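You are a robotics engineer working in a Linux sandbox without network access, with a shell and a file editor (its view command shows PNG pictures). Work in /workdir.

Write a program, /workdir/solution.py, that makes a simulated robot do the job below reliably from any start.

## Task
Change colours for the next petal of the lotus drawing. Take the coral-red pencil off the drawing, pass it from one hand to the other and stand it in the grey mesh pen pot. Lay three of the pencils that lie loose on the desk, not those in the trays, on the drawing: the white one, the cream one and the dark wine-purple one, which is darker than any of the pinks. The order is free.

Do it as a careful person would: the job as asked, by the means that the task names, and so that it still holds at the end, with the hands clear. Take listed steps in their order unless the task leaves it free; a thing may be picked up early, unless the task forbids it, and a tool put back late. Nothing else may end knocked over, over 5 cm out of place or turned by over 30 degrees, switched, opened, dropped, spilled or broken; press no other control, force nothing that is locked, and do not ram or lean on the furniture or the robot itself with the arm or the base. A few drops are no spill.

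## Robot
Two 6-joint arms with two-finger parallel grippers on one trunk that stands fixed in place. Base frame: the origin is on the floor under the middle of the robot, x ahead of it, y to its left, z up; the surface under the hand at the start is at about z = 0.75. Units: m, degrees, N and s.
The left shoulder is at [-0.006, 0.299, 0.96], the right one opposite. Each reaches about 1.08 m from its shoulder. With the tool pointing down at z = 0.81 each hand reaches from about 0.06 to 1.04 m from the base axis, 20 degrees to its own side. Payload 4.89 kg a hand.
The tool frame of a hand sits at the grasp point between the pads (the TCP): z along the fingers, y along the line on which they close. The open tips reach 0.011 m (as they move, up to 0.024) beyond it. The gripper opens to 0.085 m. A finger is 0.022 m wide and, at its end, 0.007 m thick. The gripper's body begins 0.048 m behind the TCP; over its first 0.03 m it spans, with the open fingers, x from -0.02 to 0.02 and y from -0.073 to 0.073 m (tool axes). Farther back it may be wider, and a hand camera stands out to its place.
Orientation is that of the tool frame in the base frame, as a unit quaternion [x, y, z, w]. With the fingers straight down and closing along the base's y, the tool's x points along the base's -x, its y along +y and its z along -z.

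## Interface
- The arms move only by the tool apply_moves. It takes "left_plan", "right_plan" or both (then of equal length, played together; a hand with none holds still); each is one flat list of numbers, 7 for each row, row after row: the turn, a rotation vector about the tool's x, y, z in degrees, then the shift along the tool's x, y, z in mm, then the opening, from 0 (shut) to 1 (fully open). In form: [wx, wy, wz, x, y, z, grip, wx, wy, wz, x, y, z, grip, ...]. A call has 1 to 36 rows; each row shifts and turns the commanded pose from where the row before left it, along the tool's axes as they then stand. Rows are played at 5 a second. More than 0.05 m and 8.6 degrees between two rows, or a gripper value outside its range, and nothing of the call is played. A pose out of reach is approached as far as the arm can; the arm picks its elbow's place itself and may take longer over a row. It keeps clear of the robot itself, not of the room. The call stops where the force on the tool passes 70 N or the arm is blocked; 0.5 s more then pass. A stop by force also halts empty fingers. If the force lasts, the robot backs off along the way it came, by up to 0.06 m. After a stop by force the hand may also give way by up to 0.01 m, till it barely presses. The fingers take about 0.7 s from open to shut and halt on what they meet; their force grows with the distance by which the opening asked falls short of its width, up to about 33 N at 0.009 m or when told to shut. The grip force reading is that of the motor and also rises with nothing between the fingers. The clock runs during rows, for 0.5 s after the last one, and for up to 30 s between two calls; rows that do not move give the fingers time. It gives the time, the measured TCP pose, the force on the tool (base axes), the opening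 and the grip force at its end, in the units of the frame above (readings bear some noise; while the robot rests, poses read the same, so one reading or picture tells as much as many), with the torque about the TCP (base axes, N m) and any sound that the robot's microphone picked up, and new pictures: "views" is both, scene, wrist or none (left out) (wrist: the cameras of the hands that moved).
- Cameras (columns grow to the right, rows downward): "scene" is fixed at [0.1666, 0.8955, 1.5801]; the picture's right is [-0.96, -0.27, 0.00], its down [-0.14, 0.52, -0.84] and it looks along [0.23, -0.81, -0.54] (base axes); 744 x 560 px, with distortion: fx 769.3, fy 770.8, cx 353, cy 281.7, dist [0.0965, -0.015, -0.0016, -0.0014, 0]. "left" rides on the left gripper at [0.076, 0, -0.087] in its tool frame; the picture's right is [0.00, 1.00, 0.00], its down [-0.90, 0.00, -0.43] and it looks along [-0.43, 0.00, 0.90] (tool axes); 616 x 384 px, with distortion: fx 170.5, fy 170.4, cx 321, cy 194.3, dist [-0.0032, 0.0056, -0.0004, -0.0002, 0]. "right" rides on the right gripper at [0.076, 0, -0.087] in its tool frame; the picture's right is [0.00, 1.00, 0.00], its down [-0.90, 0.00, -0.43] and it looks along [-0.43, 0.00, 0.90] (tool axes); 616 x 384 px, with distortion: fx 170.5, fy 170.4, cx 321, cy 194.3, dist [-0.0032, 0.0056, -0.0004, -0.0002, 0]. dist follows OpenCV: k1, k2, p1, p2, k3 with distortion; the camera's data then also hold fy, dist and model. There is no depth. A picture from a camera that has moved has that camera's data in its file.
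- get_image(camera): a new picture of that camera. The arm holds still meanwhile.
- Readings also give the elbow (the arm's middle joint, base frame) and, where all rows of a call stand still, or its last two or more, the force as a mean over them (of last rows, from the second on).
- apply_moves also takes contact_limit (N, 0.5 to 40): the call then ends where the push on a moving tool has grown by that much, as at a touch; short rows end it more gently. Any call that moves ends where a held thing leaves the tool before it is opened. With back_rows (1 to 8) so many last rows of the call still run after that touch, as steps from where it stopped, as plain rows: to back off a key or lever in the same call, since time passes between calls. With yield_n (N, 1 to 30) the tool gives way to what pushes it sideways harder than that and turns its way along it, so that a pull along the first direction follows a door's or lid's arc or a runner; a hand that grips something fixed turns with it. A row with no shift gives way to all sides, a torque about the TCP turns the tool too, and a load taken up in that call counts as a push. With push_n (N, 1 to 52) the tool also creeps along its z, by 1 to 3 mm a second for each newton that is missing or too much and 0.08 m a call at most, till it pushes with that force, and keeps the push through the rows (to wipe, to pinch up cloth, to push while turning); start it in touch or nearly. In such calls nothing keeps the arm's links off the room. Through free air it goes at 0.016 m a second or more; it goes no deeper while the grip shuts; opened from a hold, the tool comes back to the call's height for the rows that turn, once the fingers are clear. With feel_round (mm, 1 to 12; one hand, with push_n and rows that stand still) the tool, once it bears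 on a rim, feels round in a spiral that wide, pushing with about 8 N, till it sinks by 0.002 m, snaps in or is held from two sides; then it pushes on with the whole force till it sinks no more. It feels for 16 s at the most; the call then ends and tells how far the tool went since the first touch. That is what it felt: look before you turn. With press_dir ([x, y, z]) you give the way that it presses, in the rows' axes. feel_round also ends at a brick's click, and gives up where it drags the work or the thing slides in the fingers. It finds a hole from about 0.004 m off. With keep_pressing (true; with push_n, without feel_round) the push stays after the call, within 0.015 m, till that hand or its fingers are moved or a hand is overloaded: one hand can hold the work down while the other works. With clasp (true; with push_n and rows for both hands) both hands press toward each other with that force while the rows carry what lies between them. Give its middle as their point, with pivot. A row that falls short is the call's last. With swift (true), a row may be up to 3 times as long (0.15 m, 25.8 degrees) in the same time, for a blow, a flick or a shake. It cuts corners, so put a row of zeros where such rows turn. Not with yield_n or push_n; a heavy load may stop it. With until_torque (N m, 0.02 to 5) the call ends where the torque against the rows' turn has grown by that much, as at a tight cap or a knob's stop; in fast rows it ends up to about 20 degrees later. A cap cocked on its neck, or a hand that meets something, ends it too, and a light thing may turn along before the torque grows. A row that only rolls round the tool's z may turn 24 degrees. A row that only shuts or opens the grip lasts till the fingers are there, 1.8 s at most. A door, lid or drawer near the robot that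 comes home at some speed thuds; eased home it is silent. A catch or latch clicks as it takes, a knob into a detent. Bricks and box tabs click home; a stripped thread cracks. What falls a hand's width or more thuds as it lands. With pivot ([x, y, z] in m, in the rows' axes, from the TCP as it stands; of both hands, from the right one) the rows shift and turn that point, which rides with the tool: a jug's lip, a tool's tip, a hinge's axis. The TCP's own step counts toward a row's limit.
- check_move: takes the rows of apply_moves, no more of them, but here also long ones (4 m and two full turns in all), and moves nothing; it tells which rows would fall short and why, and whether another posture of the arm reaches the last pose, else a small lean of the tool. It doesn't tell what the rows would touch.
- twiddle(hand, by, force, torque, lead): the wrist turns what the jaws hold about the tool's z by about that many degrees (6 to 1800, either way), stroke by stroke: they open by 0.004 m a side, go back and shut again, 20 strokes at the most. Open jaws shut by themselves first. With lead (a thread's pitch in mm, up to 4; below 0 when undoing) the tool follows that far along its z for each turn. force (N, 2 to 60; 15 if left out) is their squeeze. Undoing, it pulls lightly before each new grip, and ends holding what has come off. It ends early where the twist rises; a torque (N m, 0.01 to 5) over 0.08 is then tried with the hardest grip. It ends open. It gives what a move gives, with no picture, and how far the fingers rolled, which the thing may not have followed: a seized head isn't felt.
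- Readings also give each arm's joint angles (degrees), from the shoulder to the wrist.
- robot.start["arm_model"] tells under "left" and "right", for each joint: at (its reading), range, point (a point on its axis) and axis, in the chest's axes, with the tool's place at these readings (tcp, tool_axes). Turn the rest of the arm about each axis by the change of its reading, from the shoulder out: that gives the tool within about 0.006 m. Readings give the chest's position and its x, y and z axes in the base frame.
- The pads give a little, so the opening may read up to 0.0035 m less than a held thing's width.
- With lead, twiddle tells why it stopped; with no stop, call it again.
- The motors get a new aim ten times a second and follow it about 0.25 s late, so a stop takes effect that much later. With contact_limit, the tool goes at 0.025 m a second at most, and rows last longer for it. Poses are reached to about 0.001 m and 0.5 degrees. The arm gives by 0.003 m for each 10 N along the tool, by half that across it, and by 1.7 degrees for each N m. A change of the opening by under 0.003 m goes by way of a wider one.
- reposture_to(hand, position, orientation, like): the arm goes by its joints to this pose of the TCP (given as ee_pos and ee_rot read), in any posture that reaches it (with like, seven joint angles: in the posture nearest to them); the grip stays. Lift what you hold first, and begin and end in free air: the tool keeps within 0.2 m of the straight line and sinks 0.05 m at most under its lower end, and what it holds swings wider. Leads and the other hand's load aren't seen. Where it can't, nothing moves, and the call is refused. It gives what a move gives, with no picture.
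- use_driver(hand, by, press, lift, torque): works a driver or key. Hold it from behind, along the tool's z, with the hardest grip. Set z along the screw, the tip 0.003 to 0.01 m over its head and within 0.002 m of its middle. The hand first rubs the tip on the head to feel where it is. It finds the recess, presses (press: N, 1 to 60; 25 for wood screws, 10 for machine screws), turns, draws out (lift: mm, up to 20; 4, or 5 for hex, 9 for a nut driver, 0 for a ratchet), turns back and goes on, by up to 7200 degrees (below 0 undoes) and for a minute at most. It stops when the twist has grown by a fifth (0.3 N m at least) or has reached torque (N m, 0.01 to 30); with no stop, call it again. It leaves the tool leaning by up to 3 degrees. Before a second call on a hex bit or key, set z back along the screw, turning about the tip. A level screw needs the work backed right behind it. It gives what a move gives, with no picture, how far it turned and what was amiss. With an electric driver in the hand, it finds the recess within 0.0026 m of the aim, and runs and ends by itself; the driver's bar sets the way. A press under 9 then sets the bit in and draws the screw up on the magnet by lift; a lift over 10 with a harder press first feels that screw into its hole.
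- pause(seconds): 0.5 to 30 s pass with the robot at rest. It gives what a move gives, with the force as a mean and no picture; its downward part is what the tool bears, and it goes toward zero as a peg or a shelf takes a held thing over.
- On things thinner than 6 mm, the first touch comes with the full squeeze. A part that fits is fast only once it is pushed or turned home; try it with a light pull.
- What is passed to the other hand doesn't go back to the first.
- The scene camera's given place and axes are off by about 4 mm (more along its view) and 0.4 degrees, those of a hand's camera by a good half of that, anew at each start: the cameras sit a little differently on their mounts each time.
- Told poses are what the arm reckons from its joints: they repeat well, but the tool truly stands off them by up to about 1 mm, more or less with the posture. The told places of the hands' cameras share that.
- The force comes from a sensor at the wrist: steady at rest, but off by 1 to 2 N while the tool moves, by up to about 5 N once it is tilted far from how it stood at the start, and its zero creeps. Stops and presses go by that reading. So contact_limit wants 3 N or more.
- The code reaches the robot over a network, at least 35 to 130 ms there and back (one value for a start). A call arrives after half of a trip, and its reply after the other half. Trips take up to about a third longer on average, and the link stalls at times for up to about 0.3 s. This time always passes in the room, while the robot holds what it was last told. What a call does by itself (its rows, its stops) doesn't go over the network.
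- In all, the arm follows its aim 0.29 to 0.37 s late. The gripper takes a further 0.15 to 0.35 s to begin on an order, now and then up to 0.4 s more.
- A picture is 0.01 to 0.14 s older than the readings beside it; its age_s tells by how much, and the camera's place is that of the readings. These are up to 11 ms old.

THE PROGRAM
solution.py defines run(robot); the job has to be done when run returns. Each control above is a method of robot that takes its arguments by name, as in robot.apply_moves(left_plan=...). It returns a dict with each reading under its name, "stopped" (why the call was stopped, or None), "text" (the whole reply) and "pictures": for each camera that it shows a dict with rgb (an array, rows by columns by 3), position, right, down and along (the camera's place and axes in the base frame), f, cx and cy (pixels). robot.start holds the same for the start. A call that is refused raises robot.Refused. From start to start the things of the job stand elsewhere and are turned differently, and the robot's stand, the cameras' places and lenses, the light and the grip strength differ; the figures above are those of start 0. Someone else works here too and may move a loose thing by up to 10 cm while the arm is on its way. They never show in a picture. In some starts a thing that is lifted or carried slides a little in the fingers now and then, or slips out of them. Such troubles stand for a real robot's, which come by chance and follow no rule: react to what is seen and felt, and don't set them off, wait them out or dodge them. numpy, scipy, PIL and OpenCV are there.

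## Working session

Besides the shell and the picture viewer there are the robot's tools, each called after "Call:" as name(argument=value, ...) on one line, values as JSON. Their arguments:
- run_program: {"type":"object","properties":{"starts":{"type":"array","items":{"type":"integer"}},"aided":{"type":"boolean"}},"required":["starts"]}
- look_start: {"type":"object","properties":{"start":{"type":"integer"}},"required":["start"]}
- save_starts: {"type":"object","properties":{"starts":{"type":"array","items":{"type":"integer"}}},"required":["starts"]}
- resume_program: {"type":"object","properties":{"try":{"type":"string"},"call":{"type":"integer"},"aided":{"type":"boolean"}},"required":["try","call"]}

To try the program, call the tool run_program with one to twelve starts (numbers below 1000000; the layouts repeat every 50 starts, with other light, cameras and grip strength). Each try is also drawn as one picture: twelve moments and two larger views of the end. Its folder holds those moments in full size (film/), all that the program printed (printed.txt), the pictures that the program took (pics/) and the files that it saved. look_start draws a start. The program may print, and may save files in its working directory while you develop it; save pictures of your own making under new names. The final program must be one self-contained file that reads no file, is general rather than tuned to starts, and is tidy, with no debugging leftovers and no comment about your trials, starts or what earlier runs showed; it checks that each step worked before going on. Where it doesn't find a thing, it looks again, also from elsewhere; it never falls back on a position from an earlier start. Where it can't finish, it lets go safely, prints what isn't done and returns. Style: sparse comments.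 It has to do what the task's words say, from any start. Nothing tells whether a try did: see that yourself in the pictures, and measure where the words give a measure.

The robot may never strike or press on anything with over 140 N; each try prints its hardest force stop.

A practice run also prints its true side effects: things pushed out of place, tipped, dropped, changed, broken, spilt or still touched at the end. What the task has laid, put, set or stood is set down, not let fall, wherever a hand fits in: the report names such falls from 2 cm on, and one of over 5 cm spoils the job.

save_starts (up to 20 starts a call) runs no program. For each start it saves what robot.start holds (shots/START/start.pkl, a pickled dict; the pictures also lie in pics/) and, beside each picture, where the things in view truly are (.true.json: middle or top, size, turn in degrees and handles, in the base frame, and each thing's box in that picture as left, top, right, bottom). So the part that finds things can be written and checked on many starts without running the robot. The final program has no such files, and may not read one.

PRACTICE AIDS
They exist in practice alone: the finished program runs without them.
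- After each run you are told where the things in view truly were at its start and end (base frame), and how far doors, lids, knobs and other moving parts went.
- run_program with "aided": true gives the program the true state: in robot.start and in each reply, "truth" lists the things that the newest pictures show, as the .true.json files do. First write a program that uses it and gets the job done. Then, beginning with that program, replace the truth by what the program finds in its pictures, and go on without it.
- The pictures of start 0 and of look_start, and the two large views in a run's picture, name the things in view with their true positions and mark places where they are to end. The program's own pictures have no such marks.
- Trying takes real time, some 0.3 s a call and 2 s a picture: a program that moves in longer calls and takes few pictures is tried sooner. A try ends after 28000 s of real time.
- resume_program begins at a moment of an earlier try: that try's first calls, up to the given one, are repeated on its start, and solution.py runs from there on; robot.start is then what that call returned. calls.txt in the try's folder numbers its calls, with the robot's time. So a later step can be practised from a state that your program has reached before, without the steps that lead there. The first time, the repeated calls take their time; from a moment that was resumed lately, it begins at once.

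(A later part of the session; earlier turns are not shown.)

```bash
cd /workdir && cat build.sh && wc -l src/* && cat src/a_head.py src/b_see.py
```

```text
#!/bin/bash
cd /workdir
if [ "$1" = final ]; then cat src/a_head.py src/b_see.py src/c_arm.py src/d_job.py | grep -v '# DBG' > solution.py
else cat src/a_head.py src/b_see.py src/c_arm.py src/d_job.py src/y_dbg.py $2 > solution.py; fi
python3 -m py_compile solution.py && rm -rf __pycache__; python3 -m pyflakes solution.py 2>/dev/null; wc -l solution.py
   75 src/a_head.py
  287 src/b_see.py
  170 src/c_arm.py
  521 src/d_job.py
   13 src/y_dbg.py
   90 src/z_aided.py
 1156 total
"""Swap the pencils on the lotus drawing: the coral one into the pot, three others onto the sheet."""
from contextlib import suppress
from dataclasses import dataclass, replace
from itertools import product

import cv2
import numpy as np
from scipy import ndimage
from scipy.spatial.transform import Rotation

X, Y, UP = np.eye(3)
DESK, DESK_TINT = 0.75, np.array([1.04, 0.98, 0.98])
LENGTH, RADIUS, CONE = 0.172, 0.0038, 0.013
POT_RADIUS, POT_FLOOR, POT_RIM = 0.04, DESK + 0.006, DESK + 0.098
SHEET, SHEET_TOP = np.array([0.305, 0.231]), DESK + 0.022
FULL, NARROW = 0.085, 0.022
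TIPS = 0.0244          # how far the nearly shut finger ends reach beyond the TCP
CAMERA = np.array([0.076, 0.0, -0.087])
PINCH = np.array([0.0, 0.0, 0.022])        # where a pencil picked off the desk sits in the tool frame
CARRY = SHEET_TOP + 0.018                  # loads travel this low, so that a slip is a short fall
MEETING = np.array([0.5, -0.15, 0.86])
LEAN = np.radians(22)
MIDDLE_FIRST = (0, 0.01, -0.01, 0.02, -0.02, 0.03, -0.03, 0.04, -0.04, 0.05, -0.05)
POINT_FIRST = (0.055, 0.05, 0.06, 0.045, 0.04)
NAMES = {"pale": "the white or the cream pencil", "wine": "the wine-purple pencil"}


class Trouble(Exception):
    """A step did not work out."""


class OutOfReach(Trouble):
    """This hand cannot get at the pencil."""


class Missing(Trouble):
    """A thing was looked for everywhere in vain."""


def unit(v):
    return np.asarray(v, float) / np.linalg.norm(v)


def level(angle):
    return np.array([np.cos(angle), np.sin(angle), 0.0])


def heading(v):
    return np.arctan2(v[1], v[0])


def at(xy, z):
    return np.array([xy[0], xy[1], z])


def span(half, step):
    n = int(round(half / step))
    return np.arange(-n, n + 1) * step


def turned(about, angle):
    return Rotation.from_rotvec(angle * about).as_matrix()


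def axes(x, z):
    """Tool orientation with the given z, and x as near to the given one as can be."""
    z = unit(z)
    x = unit(x - np.dot(x, z) * z)
    return np.column_stack([x, np.cross(z, x), z])


def downward(angle):
    """Fingers straight down, the hand camera looking out along this heading."""
    return axes(-level(angle), -UP)


# ---------------------------------------------------------------- pictures

class View:
    """A hand camera's picture, with that hand's own gripper masked out."""

    def __init__(self, picture, pose, width):
        self.rgb = picture["rgb"].astype(np.float32)
        self.origin = np.asarray(picture["position"], float)
        self.axes = np.array([picture[k] for k in ("right", "down", "along")], float)
        self.lens = [picture["f"], picture.get("fy", picture["f"]), picture["cx"], picture["cy"]]
        self.dist = picture.get("dist", np.zeros(5))
        self.free = np.ones(self.rgb.shape[:2], np.uint8)
        self.mask_gripper(pose, width / 2)
        self.desk = self.balance()

    def mask_gripper(self, pose, half):
        end = TIPS + 0.002 - 0.013 * (2 * half / FULL) ** 2.5
        parts = [[(0.012, half, end), (0.012, half + 0.01, end), (-0.012, half, end),
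                  (0.012, half + 0.012, end - 0.04), (-0.012, half, end - 0.04), (0.012, half, -0.06)],
                 [(0.016, half + 0.002, end - 0.034), (0.016, half + 0.024, end - 0.036),
                  (0.016, 0.6 * half + 0.055, -0.07), (0.02, 0.08, -0.09), (0.02, 0.004, -0.09)],
                 [(0.015, -0.03, -0.054), (0.015, 0.03, -0.054), (0.04, 0.04, -0.1), (0.04, -0.04, -0.1)]]
        for part, side in product(parts, (1, -1)):
            u, v, _ = self.pixels(pose[0] + np.multiply(part, [1, side, 1]) @ pose[1].T)
            cv2.fillConvexPoly(self.free, cv2.convexHull(np.int32(np.column_stack([u, v]))), 0)

    def pixels(self, points):
        x, y, z = np.moveaxis((points - self.origin) @ self.axes.T, -1, 0)
        x, y = np.clip([x, y] / np.maximum(z, 0.01), -3, 3)
        k1, k2, p1, p2, k3 = self.dist
        r2 = x * x + y * y
        radial = 1 + r2 * (k1 + r2 * (k2 + r2 * k3))
        fx, fy, cx, cy = self.lens
        u = cx + fx * (x * radial + 2 * p1 * x * y + p2 * (r2 + 2 * x * x))
        v = cy + fy * (y * radial + 2 * p2 * x * y + p1 * (r2 + 2 * y * y))
        return u, v, (z > 0.01) & (radial > 0.7) & (r2 < 6)

    def sample(self, points):
        """Colours at a grid of 3D points, and which of them are in sight."""
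        u, v, ahead = self.pixels(points)
        u, v = np.float32(u), np.float32(v)
        rgb = cv2.remap(self.rgb, u, v, cv2.INTER_LINEAR, borderMode=cv2.BORDER_REPLICATE)
        return rgb, ahead & (cv2.remap(self.free, u, v, cv2.INTER_NEAREST) > 0)

    def patch(self, middle, along, across, s, t):
        return self.sample(middle + s[:, None, None] * along + t[None, :, None] * across)

    def onto(self, point, z):
        """Where the line of sight through a point meets this height."""
        return self.origin + (point - self.origin) * (z - self.origin[2]) / (point[2] - self.origin[2])

    def balance(self):
        """Takes out most of the colour cast that the dark desk shows, and gives the desk's brightness."""
        rgb, seen = self.patch(at(self.origin, DESK), X, Y, span(0.35, 0.01), span(0.35, 0.01))
        grey = rgb[seen & (np.ptp(rgb, axis=2) < 0.35 * rgb.max(2) + 3) & (rgb.max(2) < 120)]
        if len(grey) < 20:
            return 50.0
        tone = np.median(grey, axis=0) + 1
        self.rgb /= np.float32(tone / tone.mean() / DESK_TINT) ** 0.75
        return float(tone.mean())


def ridge(rgb, gap):
    """How far each pixel's colour stands out from both of its sides along axis 1."""
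    a, b = rgb - np.roll(rgb, gap, 1), rgb - np.roll(rgb, -gap, 1)
    aa, bb, ab = (np.einsum("ijk,ijk->ij", p, q) for p, q in ((a, a), (b, b), (a, b)))
    return np.sqrt(np.clip(np.minimum(np.minimum(aa, bb), ab), 0, None))


def redness(rgb):
    return (rgb[..., 0] - rgb[..., 1:].max(-1)) / (rgb[..., 0] + 20)


def best_run(gain):
    """First and last index of the stretch with the largest sum."""
    total = np.concatenate([[0], np.cumsum(gain)])
    last = np.argmax(total - np.minimum.accumulate(total))
    return int(np.argmin(total[:last + 1])), int(max(last - 1, 0))


def best_over_angles(images, angles, rate):
    """Per pixel, the best that rate makes of the images with axis 0 laid along each angle."""
    rows, columns = images[0].shape[:2]
    size = int(np.hypot(rows, columns)) + 2
    best, angle = np.zeros((rows, columns), np.float32), np.zeros((rows, columns))
    for degrees in angles:
        turn = cv2.getRotationMatrix2D((columns // 2, rows // 2), -float(degrees), 1)
        turn[:, 2] += (size // 2 - columns // 2, size // 2 - rows // 2)
        score = rate(*(cv2.warpAffine(np.float32(image), turn, (size, size)) for image in images))
        score = cv2.warpAffine(score, turn, (columns, rows), flags=cv2.WARP_INVERSE_MAP | cv2.INTER_LINEAR)
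        angle[score > best] = np.radians(degrees)
        best = np.maximum(best, score)
    return best, angle


@dataclass
class Pencil:
    middle: np.ndarray
    axis: np.ndarray       # from the blunt end to the point
    length: float = LENGTH
    width: float = 2 * RADIUS
    colour: np.ndarray = None
    light: float = 0.0     # brightest channel as a multiple of the desk's brightness
    purity: float = 0.0    # redness beside the glint
    wood: float = 0.0      # how clearly the sharpened end shows
    apart: float = 1.0     # share of its sides where bare desk shows
    score: float = 1.0
    whole: bool = True     # both ends in sight
    task: str = ""         # the kind that it was laid as

    def points(self, n=2):
        return self.middle + np.outer(np.linspace(-0.5, 0.5, n), self.axis) * LENGTH

    def distance(self, points):
        offset = (np.asarray(points) - self.middle)[..., :2]
        along = np.clip(offset @ self.axis[:2], -self.length / 2, self.length / 2)
        return np.linalg.norm(offset - along[..., None] * self.axis[:2], axis=-1)

    def same(self, other, tolerance=0.01):
        return abs(self.axis @ other.axis) > 0.98 and min(
            self.distance(other.middle), other.distance(self.middle)) < tolerance

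    @property
    def hue(self):
        """0 for pure red, 1 for magenta, below 0 toward yellow."""
        red, green, blue = self.colour
        return (blue - green) / max(red - green, 1)

    @property
    def kind(self):
        """White and cream count as pale; wine has a pink's hue but is much darker."""
        red, green, blue = self.colour
        if min(self.colour) > 0.68 * max(self.colour) and (red + blue) / 2 - green < 0.07 * red:
            return "pale" if self.light > 2.3 else "other"
        if green > 0.68 * red or self.light < 1.5:
            return "other"
        if -0.12 < self.hue < 0.22:
            return "red"
        return "wine" if 0.22 <= self.hue < 0.53 and self.light < 3.2 else "other"


def fit_pencil(view, middle, axis):
    """Refines a rough level line into a measured pencil."""
    s, t = span(0.135, 0.0015), span(0.02, 0.0005)
    mid, inner = len(t) // 2, np.flatnonzero(np.abs(s) < 0.075)
    for reach in (9, 4, 2, 0):
        across = np.cross(UP, axis)
        rgb, seen = view.patch(middle, axis, across, s, t)
        contrast = ridge(cv2.blur(rgb, (5, 1)), 15) * seen / view.desk
        soft = np.float32(contrast / (contrast + 0.5))
        shifts = np.linspace(-reach, reach, 13)
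        first, last = (g.reshape(-1, 1) for g in np.meshgrid(shifts, shifts))
        columns = mid + first + (last - first) * np.linspace(0, 1, len(inner))
        values = ndimage.map_coordinates(cv2.GaussianBlur(soft, (0, 0), 4, sigmaY=0.1),
                                         [np.broadcast_to(inner, columns.shape), columns], order=1)
        k = np.argmax(values.mean(1))
        middle = middle + across * (first[k] + last[k]) * 0.00025
        axis = unit(axis * 0.15 + across * (last[k] - first[k]) * 0.0005)
    line = contrast[:, mid - 1:mid + 2].mean(1)
    typical = np.percentile(line[inner], 60)
    a, b = best_run(np.minimum(line, 0.7 * typical) - 0.35 * typical)
    if typical < 0.12 or b - a < 35:
        return None
    section = np.median(rgb[a + 10:b - 9], axis=0)
    stand = np.linalg.norm(section - (section[mid - 16] + section[mid + 16]) / 2, axis=1)
    width = 0.0005 * np.sum(stand[mid - 15:mid + 16] > 0.5 * stand[mid - 4:mid + 5].max())
    colour = section[mid - 4:mid + 5].mean(0)
    purity = redness(section[mid - 7:mid + 8]).max()
    core = rgb[:, mid - 2:mid + 3].mean(1)
    tan = (core[:, 1] - core[:, 2]) / (core[:, 0] + 20) - (colour[1] - colour[2]) / (colour[0] + 20)
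    wood = [np.sort(np.abs(tan[max(end - 9, 0):end + 9]))[-4:].mean() for end in (a + 5, b - 5)]
    point = 1 if wood[1] > wood[0] else -1
    sides = rgb[a:b + 1][:, (np.abs(t) > 0.009) & (np.abs(t) < 0.014)]
    apart = np.mean((sides.max(2) < 2 * view.desk) & (np.ptp(sides, axis=2) < 0.6 * view.desk))
    whole = a > 3 and b < len(s) - 4 and seen[a - 3:b + 4, mid].all()
    return Pencil(middle + axis * (s[a] + s[b]) / 2, point * axis, s[b] - s[a], width, colour,
                  colour.max() / view.desk, purity, max(wood), apart, soft[a:b + 1, mid].mean(), bool(whole))


def find_pencils(view, middle, half, least=0.3, step=0.002):
    """Everything pencil-like that lies level at the height of middle, within half = (dx, dy) of it."""
    def rate(rgb, seen):
        contrast = ridge(cv2.blur(rgb, (1, 5)), int(round(0.0078 / step))) * seen
        return cv2.blur(np.sqrt(contrast / (contrast + 0.5)), (1, int(0.15 / step))) ** 2

    s, t = span(half[0], step), span(half[1], step)
    rgb, seen = view.patch(middle, X, Y, s, t)
    best, angle = best_over_angles((cv2.GaussianBlur(rgb, (0, 0), 0.5) / view.desk, seen), range(0, 180, 4), rate)
    peaks = np.argwhere((best == ndimage.maximum_filter(best, 5)) & (best > least))
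    tried, found = [], []
    for i, j in sorted(peaks, key=lambda p: -best[p[0], p[1]])[:300]:
        rough = Pencil(middle + (s[i], t[j], 0), level(angle[i, j]), 0.14)
        if not any(rough.same(other, 0.005) for other in tried):
            tried.append(rough)
            pencil = fit_pencil(view, rough.middle, rough.axis)
            if pencil and not any(pencil.same(other, 0.005) for other in found):
                found.append(pencil)
    return found


@dataclass
class Sheet:
    middle: np.ndarray
    axis: np.ndarray       # the long one, pointing away from the robot
    score: float

    def margin(self, points):
        """How far inside its edges these points lie."""
        offset = (np.asarray(points) - self.middle) @ np.column_stack([self.axis, np.cross(UP, self.axis)])
        return (SHEET / 2 - np.abs(offset)).min(-1)


def find_sheet(view, around, within, angles=range(0, 180, 5), step=0.003):
    """The rectangle of the drawing's size that is paper inside and no paper just outside."""
    def band(image, inner, outer):
        sizes = [tuple(int(n) | 1 for n in np.maximum(SHEET[::-1] + 2 * grow, 0) / step) for grow in (outer, inner)]
        sums = [cv2.boxFilter(image, -1, size, normalize=False) for size in sizes]
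        return (sums[0] - sums[1]) / (np.prod(sizes[0]) - np.prod(sizes[1]))

    def rate(paper, bare):
        inside, outside = band(paper - bare, -0.015, 0), band(bare - paper, 0, 0.015)
        return np.minimum(inside, outside + 0.1) + 0.2 * (inside + outside) - 2 * band(bare, -1, -0.01)

    s = span(within + 0.21, step)
    rgb, seen = view.patch(at(around, SHEET_TOP), X, Y, s, s)
    light = (rgb.min(2) > 1.3 * view.desk) & (rgb.mean(2) > 2.3 * view.desk)
    for _ in range(2):
        best, angle = best_over_angles((light & seen, ~light & seen), angles, rate)
        best *= np.hypot(s[:, None], s) <= within
        i, j = np.unravel_index(np.argmax(best), best.shape)
        angles = np.degrees(angle[i, j]) + np.arange(-4, 5)
    middle, axis = at(around, SHEET_TOP) + (s[i], s[j], 0), level(angle[i, j])
    return Sheet(middle, axis if axis @ middle > 0 else -axis, float(best[i, j]))


def find_pot(view, around, half, step=0.002):
    """The pot's foot point and a score: a thin ring at the rim's height over a grey floor."""
    s = span(half, step)
    radius = np.hypot(*np.meshgrid(*[span(POT_RADIUS + 0.02, step)] * 2))

    def share(image, seen, where):
        kernel = np.float32(where) / where.sum()
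        return cv2.filter2D(np.float32(image * seen), -1, kernel) / np.maximum(
            cv2.filter2D(np.float32(seen), -1, kernel), 0.8)

    rgb, seen = view.patch(at(around, POT_RIM), X, Y, s, s)
    grey = np.uint8(rgb.min(2))
    thin = cv2.absdiff(grey, cv2.medianBlur(grey, 9)) / view.desk
    rim = share(thin / (thin + 0.3), seen, np.abs(radius - POT_RADIUS + 0.001) < 0.0013)
    rgb, seen = view.patch(at(around, POT_FLOOR), X, Y, s, s)
    steel = (rgb.min(2) > 1.5 * view.desk) & (np.ptp(rgb, axis=2) < 0.2 * rgb.max(2))
    floor = share(steel, seen, radius < POT_RADIUS - 0.004) - share(steel, seen, np.abs(radius - 0.053) < 0.006)
    score = rim * np.clip(floor / 0.6, 0, 1)
    i, j = np.unravel_index(np.argmax(score), score.shape)
    return at(around, POT_FLOOR) + (s[i], s[j], 0), float(score[i, j])


def red_along(view, starts, directions, s):
    """Mean redness along each of these lines, over what is in sight of them."""
    rgb, seen = view.sample(starts[:, None] + s[None, :, None] * directions[:, None])
    return (np.clip(redness(rgb) / 0.2 - 0.75, 0, 1) * seen).sum(1) / np.maximum(seen.sum(1), 0.5 * len(s))


def red_reach(view, start, direction, across):
    """How far a red barrel goes on from start along this direction; None if there is none."""
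    s = np.arange(0, 0.32, 0.001)
    rgb, seen = view.patch(start, direction, across, s, span(0.005, 0.001))
    red = ndimage.median_filter((redness(rgb) * seen).max(1), 7)
    first = np.argmax(red[:30])
    if red[first] < 0.3:
        return None
    return s[first + np.argmax(np.append(red[first:-1], 0) < 0.55 * red[first])]


def find_standing(sights):
    """The red pencil that leans in the pot in every one of these (view, pot); None if there is none."""
    leans = list(product(np.radians(range(0, 360, 5)), np.radians(range(100, 270, 10)), (0.029, 0.033, 0.037)))
    feet = np.array([0.033 * level(side + gap) + RADIUS * UP for side, gap, _ in leans])
    ways = np.array([out * level(side) + (POT_RIM - POT_FLOOR) * UP for side, _, out in leans]) - feet
    ways /= np.linalg.norm(ways, axis=1, keepdims=True)
    s = np.linspace(0.03, LENGTH - 2 * CONE, 24)
    score = np.min([red_along(view, pot + feet, ways, s) for view, pot in sights], axis=0)
    k = np.argmax(score)
    middle = sights[-1][1] + feet[k] + ways[k] * LENGTH / 2
    return Pencil(middle, ways[k], score=score[k]) if score[k] > 0.6 else None
```

```bash
cd /workdir && cat src/c_arm.py src/y_dbg.py
```

```text
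# ---------------------------------------------------------------- arms

class Arm:
    """Closed-form kinematics of one arm in its elbow-up posture."""
    UPPER, FORE, OFFSET, LINK, HAND = 0.425, 0.392, 0.134, 0.1, 0.242

    def __init__(self, side, start):
        model = start["arm_model"][side]
        self.mirror = np.array([1.0, -1.0 if side == "left" else 1.0, 1.0])
        self.base = np.add(start["chest position"], model["point"][0])
        self.limits = np.radians(np.delete(model["range"], 2, 0))

    def solve(self, p, R):
        """Joint angles, the wrist's pitch, and the places of elbow and wrist joints."""
        x, z = self.mirror * R[:, 0], self.mirror * R[:, 2]
        w = self.mirror * (p - self.base) - self.HAND * z
        pan = heading(w) - np.arcsin(min(1.0, self.OFFSET / np.hypot(w[0], w[1])))
        out, side = level(pan), level(pan + np.pi / 2)
        link = unit(np.cross(z, side))
        w1 = w - self.LINK * link - self.OFFSET * side
        bend = (w1 @ w1 - self.UPPER ** 2 - self.FORE ** 2) / (2 * self.UPPER * self.FORE)
        elbow = np.arccos(np.clip(bend, -1, 1))
        lift = np.arctan2(w1 @ out, w1[2]) - np.arctan2(
            self.FORE * np.sin(elbow), self.UPPER + self.FORE * np.cos(elbow))
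        pitch = np.arctan2(-link[2], link @ out)
        roll = np.arctan2(np.cross(-link, x) @ z, -link @ x)
        q = np.array([pan, lift, elbow, lift + elbow - pitch, np.arccos(z @ side), roll])
        middle = self.UPPER * (np.sin(lift) * out + np.cos(lift) * UP)
        joints = np.array([middle, w1, w1 + self.OFFSET * side, w])
        return q, pitch, self.base + self.mirror * joints

    def slack(self, p, R):
        """Degrees left to the nearest joint limit or awkward posture."""
        q, _, joints = self.solve(p, R)
        if np.linalg.norm((joints[3] - self.base)[:2]) < self.OFFSET + 0.09:
            return -1.0
        room = min((q - self.limits[:, 0]).min(), (self.limits[:, 1] - q).min(),
                   min(q[4], np.pi - q[4]) - np.radians(15))
        return np.degrees(room)

    def blend(self, a, b, shares):
        """Orientations between two poses, turning the way the joints allow."""
        ends = []
        for p, R in (a, b):
            q, pitch, _ = self.solve(p, R)
            ends.append(np.array([q[0], pitch, q[4], q[5]]))
        for share in shares:
            pan, pitch, yaw, roll = ends[0] + share * (ends[1] - ends[0])
            side = level(pan + np.pi / 2)
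            link = np.cos(pitch) * level(pan) - np.sin(pitch) * UP
            z = np.cos(yaw) * side + np.sin(yaw) * np.cross(side, link)
            x = -np.cos(roll) * link - np.sin(roll) * np.cross(z, link)
            yield axes(self.mirror * x, self.mirror * z)

    def path(self, poses, step=0.04, turn=8.0):
        """Poses in steps that fit one row each, along straight legs."""
        out = [poses[0]]
        for a, b in zip(poses, poses[1:]):
            probe = Rotation.from_matrix(list(self.blend(a, b, np.linspace(0, 1, 9))))
            swing = 8 * np.degrees((probe[:-1].inv() * probe[1:]).magnitude().max())
            n = max(1, int(np.ceil(max(np.linalg.norm(b[0] - a[0]) / step, swing / turn))))
            shares = np.arange(1, n + 1) / n
            out += [(a[0] + s * (b[0] - a[0]), R) for s, R in zip(shares, self.blend(a, b, shares))]
        return out


class Hand:
    """One arm's moves. Each raises Trouble if it is stopped unasked or a held pencil is gone."""

    def __init__(self, job, side):
        self.job, self.side = job, side
        self.arm = Arm(side, job.state)
        self.opening = FULL
        self.held = None       # blunt end and point of the held pencil, in the tool frame
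        self.rest = (np.array([0.42, -0.55, 1.1]) * self.arm.mirror, downward(0))

    @property
    def pose(self):
        state = self.job.state
        return (np.array(state[self.side + "_ee_pos"]),
                Rotation.from_quat(state[self.side + "_ee_rot"]).as_matrix())

    @property
    def width(self):
        return self.job.state[self.side + "_grip_width"]

    @property
    def holding(self):
        return self.held is not None

    def spheres(self, p, R, load=True):
        """Centres and radii of balls that cover the gripper, its camera and its load."""
        half = self.opening / 2
        balls = [(0, 0, -0.09, 0.042), (0, 0, -0.14, 0.045), (0, 0, -0.19, 0.05), (0, 0, -0.25, 0.06),
                 (0.08, 0, -0.1, 0.03), (0.05, 0, -0.125, 0.03), (-0.045, 0, -0.1, 0.028)]
        for side in (1, -1):
            balls += [(0, side * (half + 0.004), TIPS - 0.012, 0.012), (0, side * (half + 0.01), -0.015, 0.018),
                      (0, side * (0.7 * half + 0.026), -0.05, 0.022), (0, side * 0.048, -0.085, 0.026)]
        if load and self.holding:
            balls += [(*point, RADIUS) for point in np.linspace(*self.held, 12)]
        balls = np.array(balls)
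        return p + balls[:, :3] @ R.T, balls[:, 3]

    def lowest(self, p, R):
        centres, radii = self.spheres(p, R)
        return (centres[:, 2] - radii).min()

    def play(self, rows, **options):
        """Plays rows; tells whether they ended at a touch that was asked for."""
        for first in range(0, len(rows), 36):
            plan = [float(v) for row in rows[first:first + 36] for v in row]
            self.job.note(self.job.robot.apply_moves(**{self.side + "_plan": plan}, **options))
            if self.job.state["stopped"]:
                if "contact_limit" in options:
                    return True
                raise Trouble(f"the {self.side} arm was stopped")
        return False

    def go(self, *poses, step=0.04):
        path = self.arm.path([self.pose, *poses], step)
        self.play([[*Rotation.from_matrix(A.T @ B).as_rotvec(degrees=True), *(A.T @ (b - a) * 1000),
                    self.opening / FULL] for (a, A), (b, B) in zip(path, path[1:])])
        if np.linalg.norm(self.pose[0] - poses[-1][0]) > 0.01:
            raise Trouble(f"the {self.side} arm fell short")

    def shift(self, by, step=0.02, **options):
        n = max(1, int(np.ceil(np.linalg.norm(by) / step)))
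        return self.play([[0, 0, 0, *(self.pose[1].T @ by * 1000 / n), self.opening / FULL]] * n, **options)

    def feel(self, by, step=0.002, limit=3):
        return self.shift(by, step, contact_limit=limit)

    def grip(self, width, rows=1):
        """Moves the fingers to this width, spread over so many rows."""
        steps = np.linspace(min(self.width, FULL), width, rows + 1)[1:]
        self.opening = width
        self.play([[0] * 6 + [max(0.0, w / FULL)] for w in (*steps, width, width)])

    def pinch(self):
        """Shuts the fingers; tells whether just one pencil is between them."""
        self.grip(0)
        return 0.005 < self.width < 0.0105

    def release(self, width=NARROW, rows=1):
        self.held = None
        self.grip(width, rows)

    def look(self):
        return View(self.job.robot.get_image(camera=self.side)["pictures"][self.side], self.pose, self.width)

    def measure_held(self):
        """Corrects where the held red pencil is by the end that the own camera sees; gives that view."""
        view, (p, R) = self.look(), self.pose
        axis = unit(self.held[1] - self.held[0])
        crosswise = abs(axis[0]) > 0.8
        start, way = (PINCH + 0.015 * X, X) if crosswise else ((TIPS + 0.01) * UP, UP)
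        reach = red_reach(view, p + R @ start, R @ way, R @ Y)
        if reach is None:
            return view
        end = start + reach * way
        if crosswise:
            self.held = self.held + (end[0] + CONE * (axis[0] > 0) - self.held[:, 0].max()) * X
        else:
            # Held by its point, it can swing; its length then tells where on the line of sight the end is.
            sight = CAMERA + np.outer(np.arange(0.12, 0.3, 0.0005), unit(end - CAMERA))
            butt = sight[np.argmin(np.abs(np.linalg.norm(sight, axis=1) - np.linalg.norm(self.held[0])))]
            self.held = np.array([butt, butt - LENGTH * unit(butt)])
        return view



np.set_printoptions(precision=4, suppress=True, linewidth=200)
def log(*a):
    with open("log.txt", "a") as f: print(*a, file=f)
def show(p):
    return "%s %s %.0f° L%.0f w%.1f c%s h%.2f l%.2f a%.2f s%.2f %s" % (p.kind, p.middle.round(3), np.degrees(heading(p.axis)), p.length*1000, p.width*1000, p.colour.astype(int), p.hue, p.light, p.apart, p.score, "W" if p.whole else "part")
_look = Hand.look
def look(self):
    self.job.npic = getattr(self.job, "npic", 0) + 1
    log("PIC", self.job.npic, self.side, self.job.state["clock"], self.width, self.pose[0])
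    return _look(self)
Hand.look = look
```

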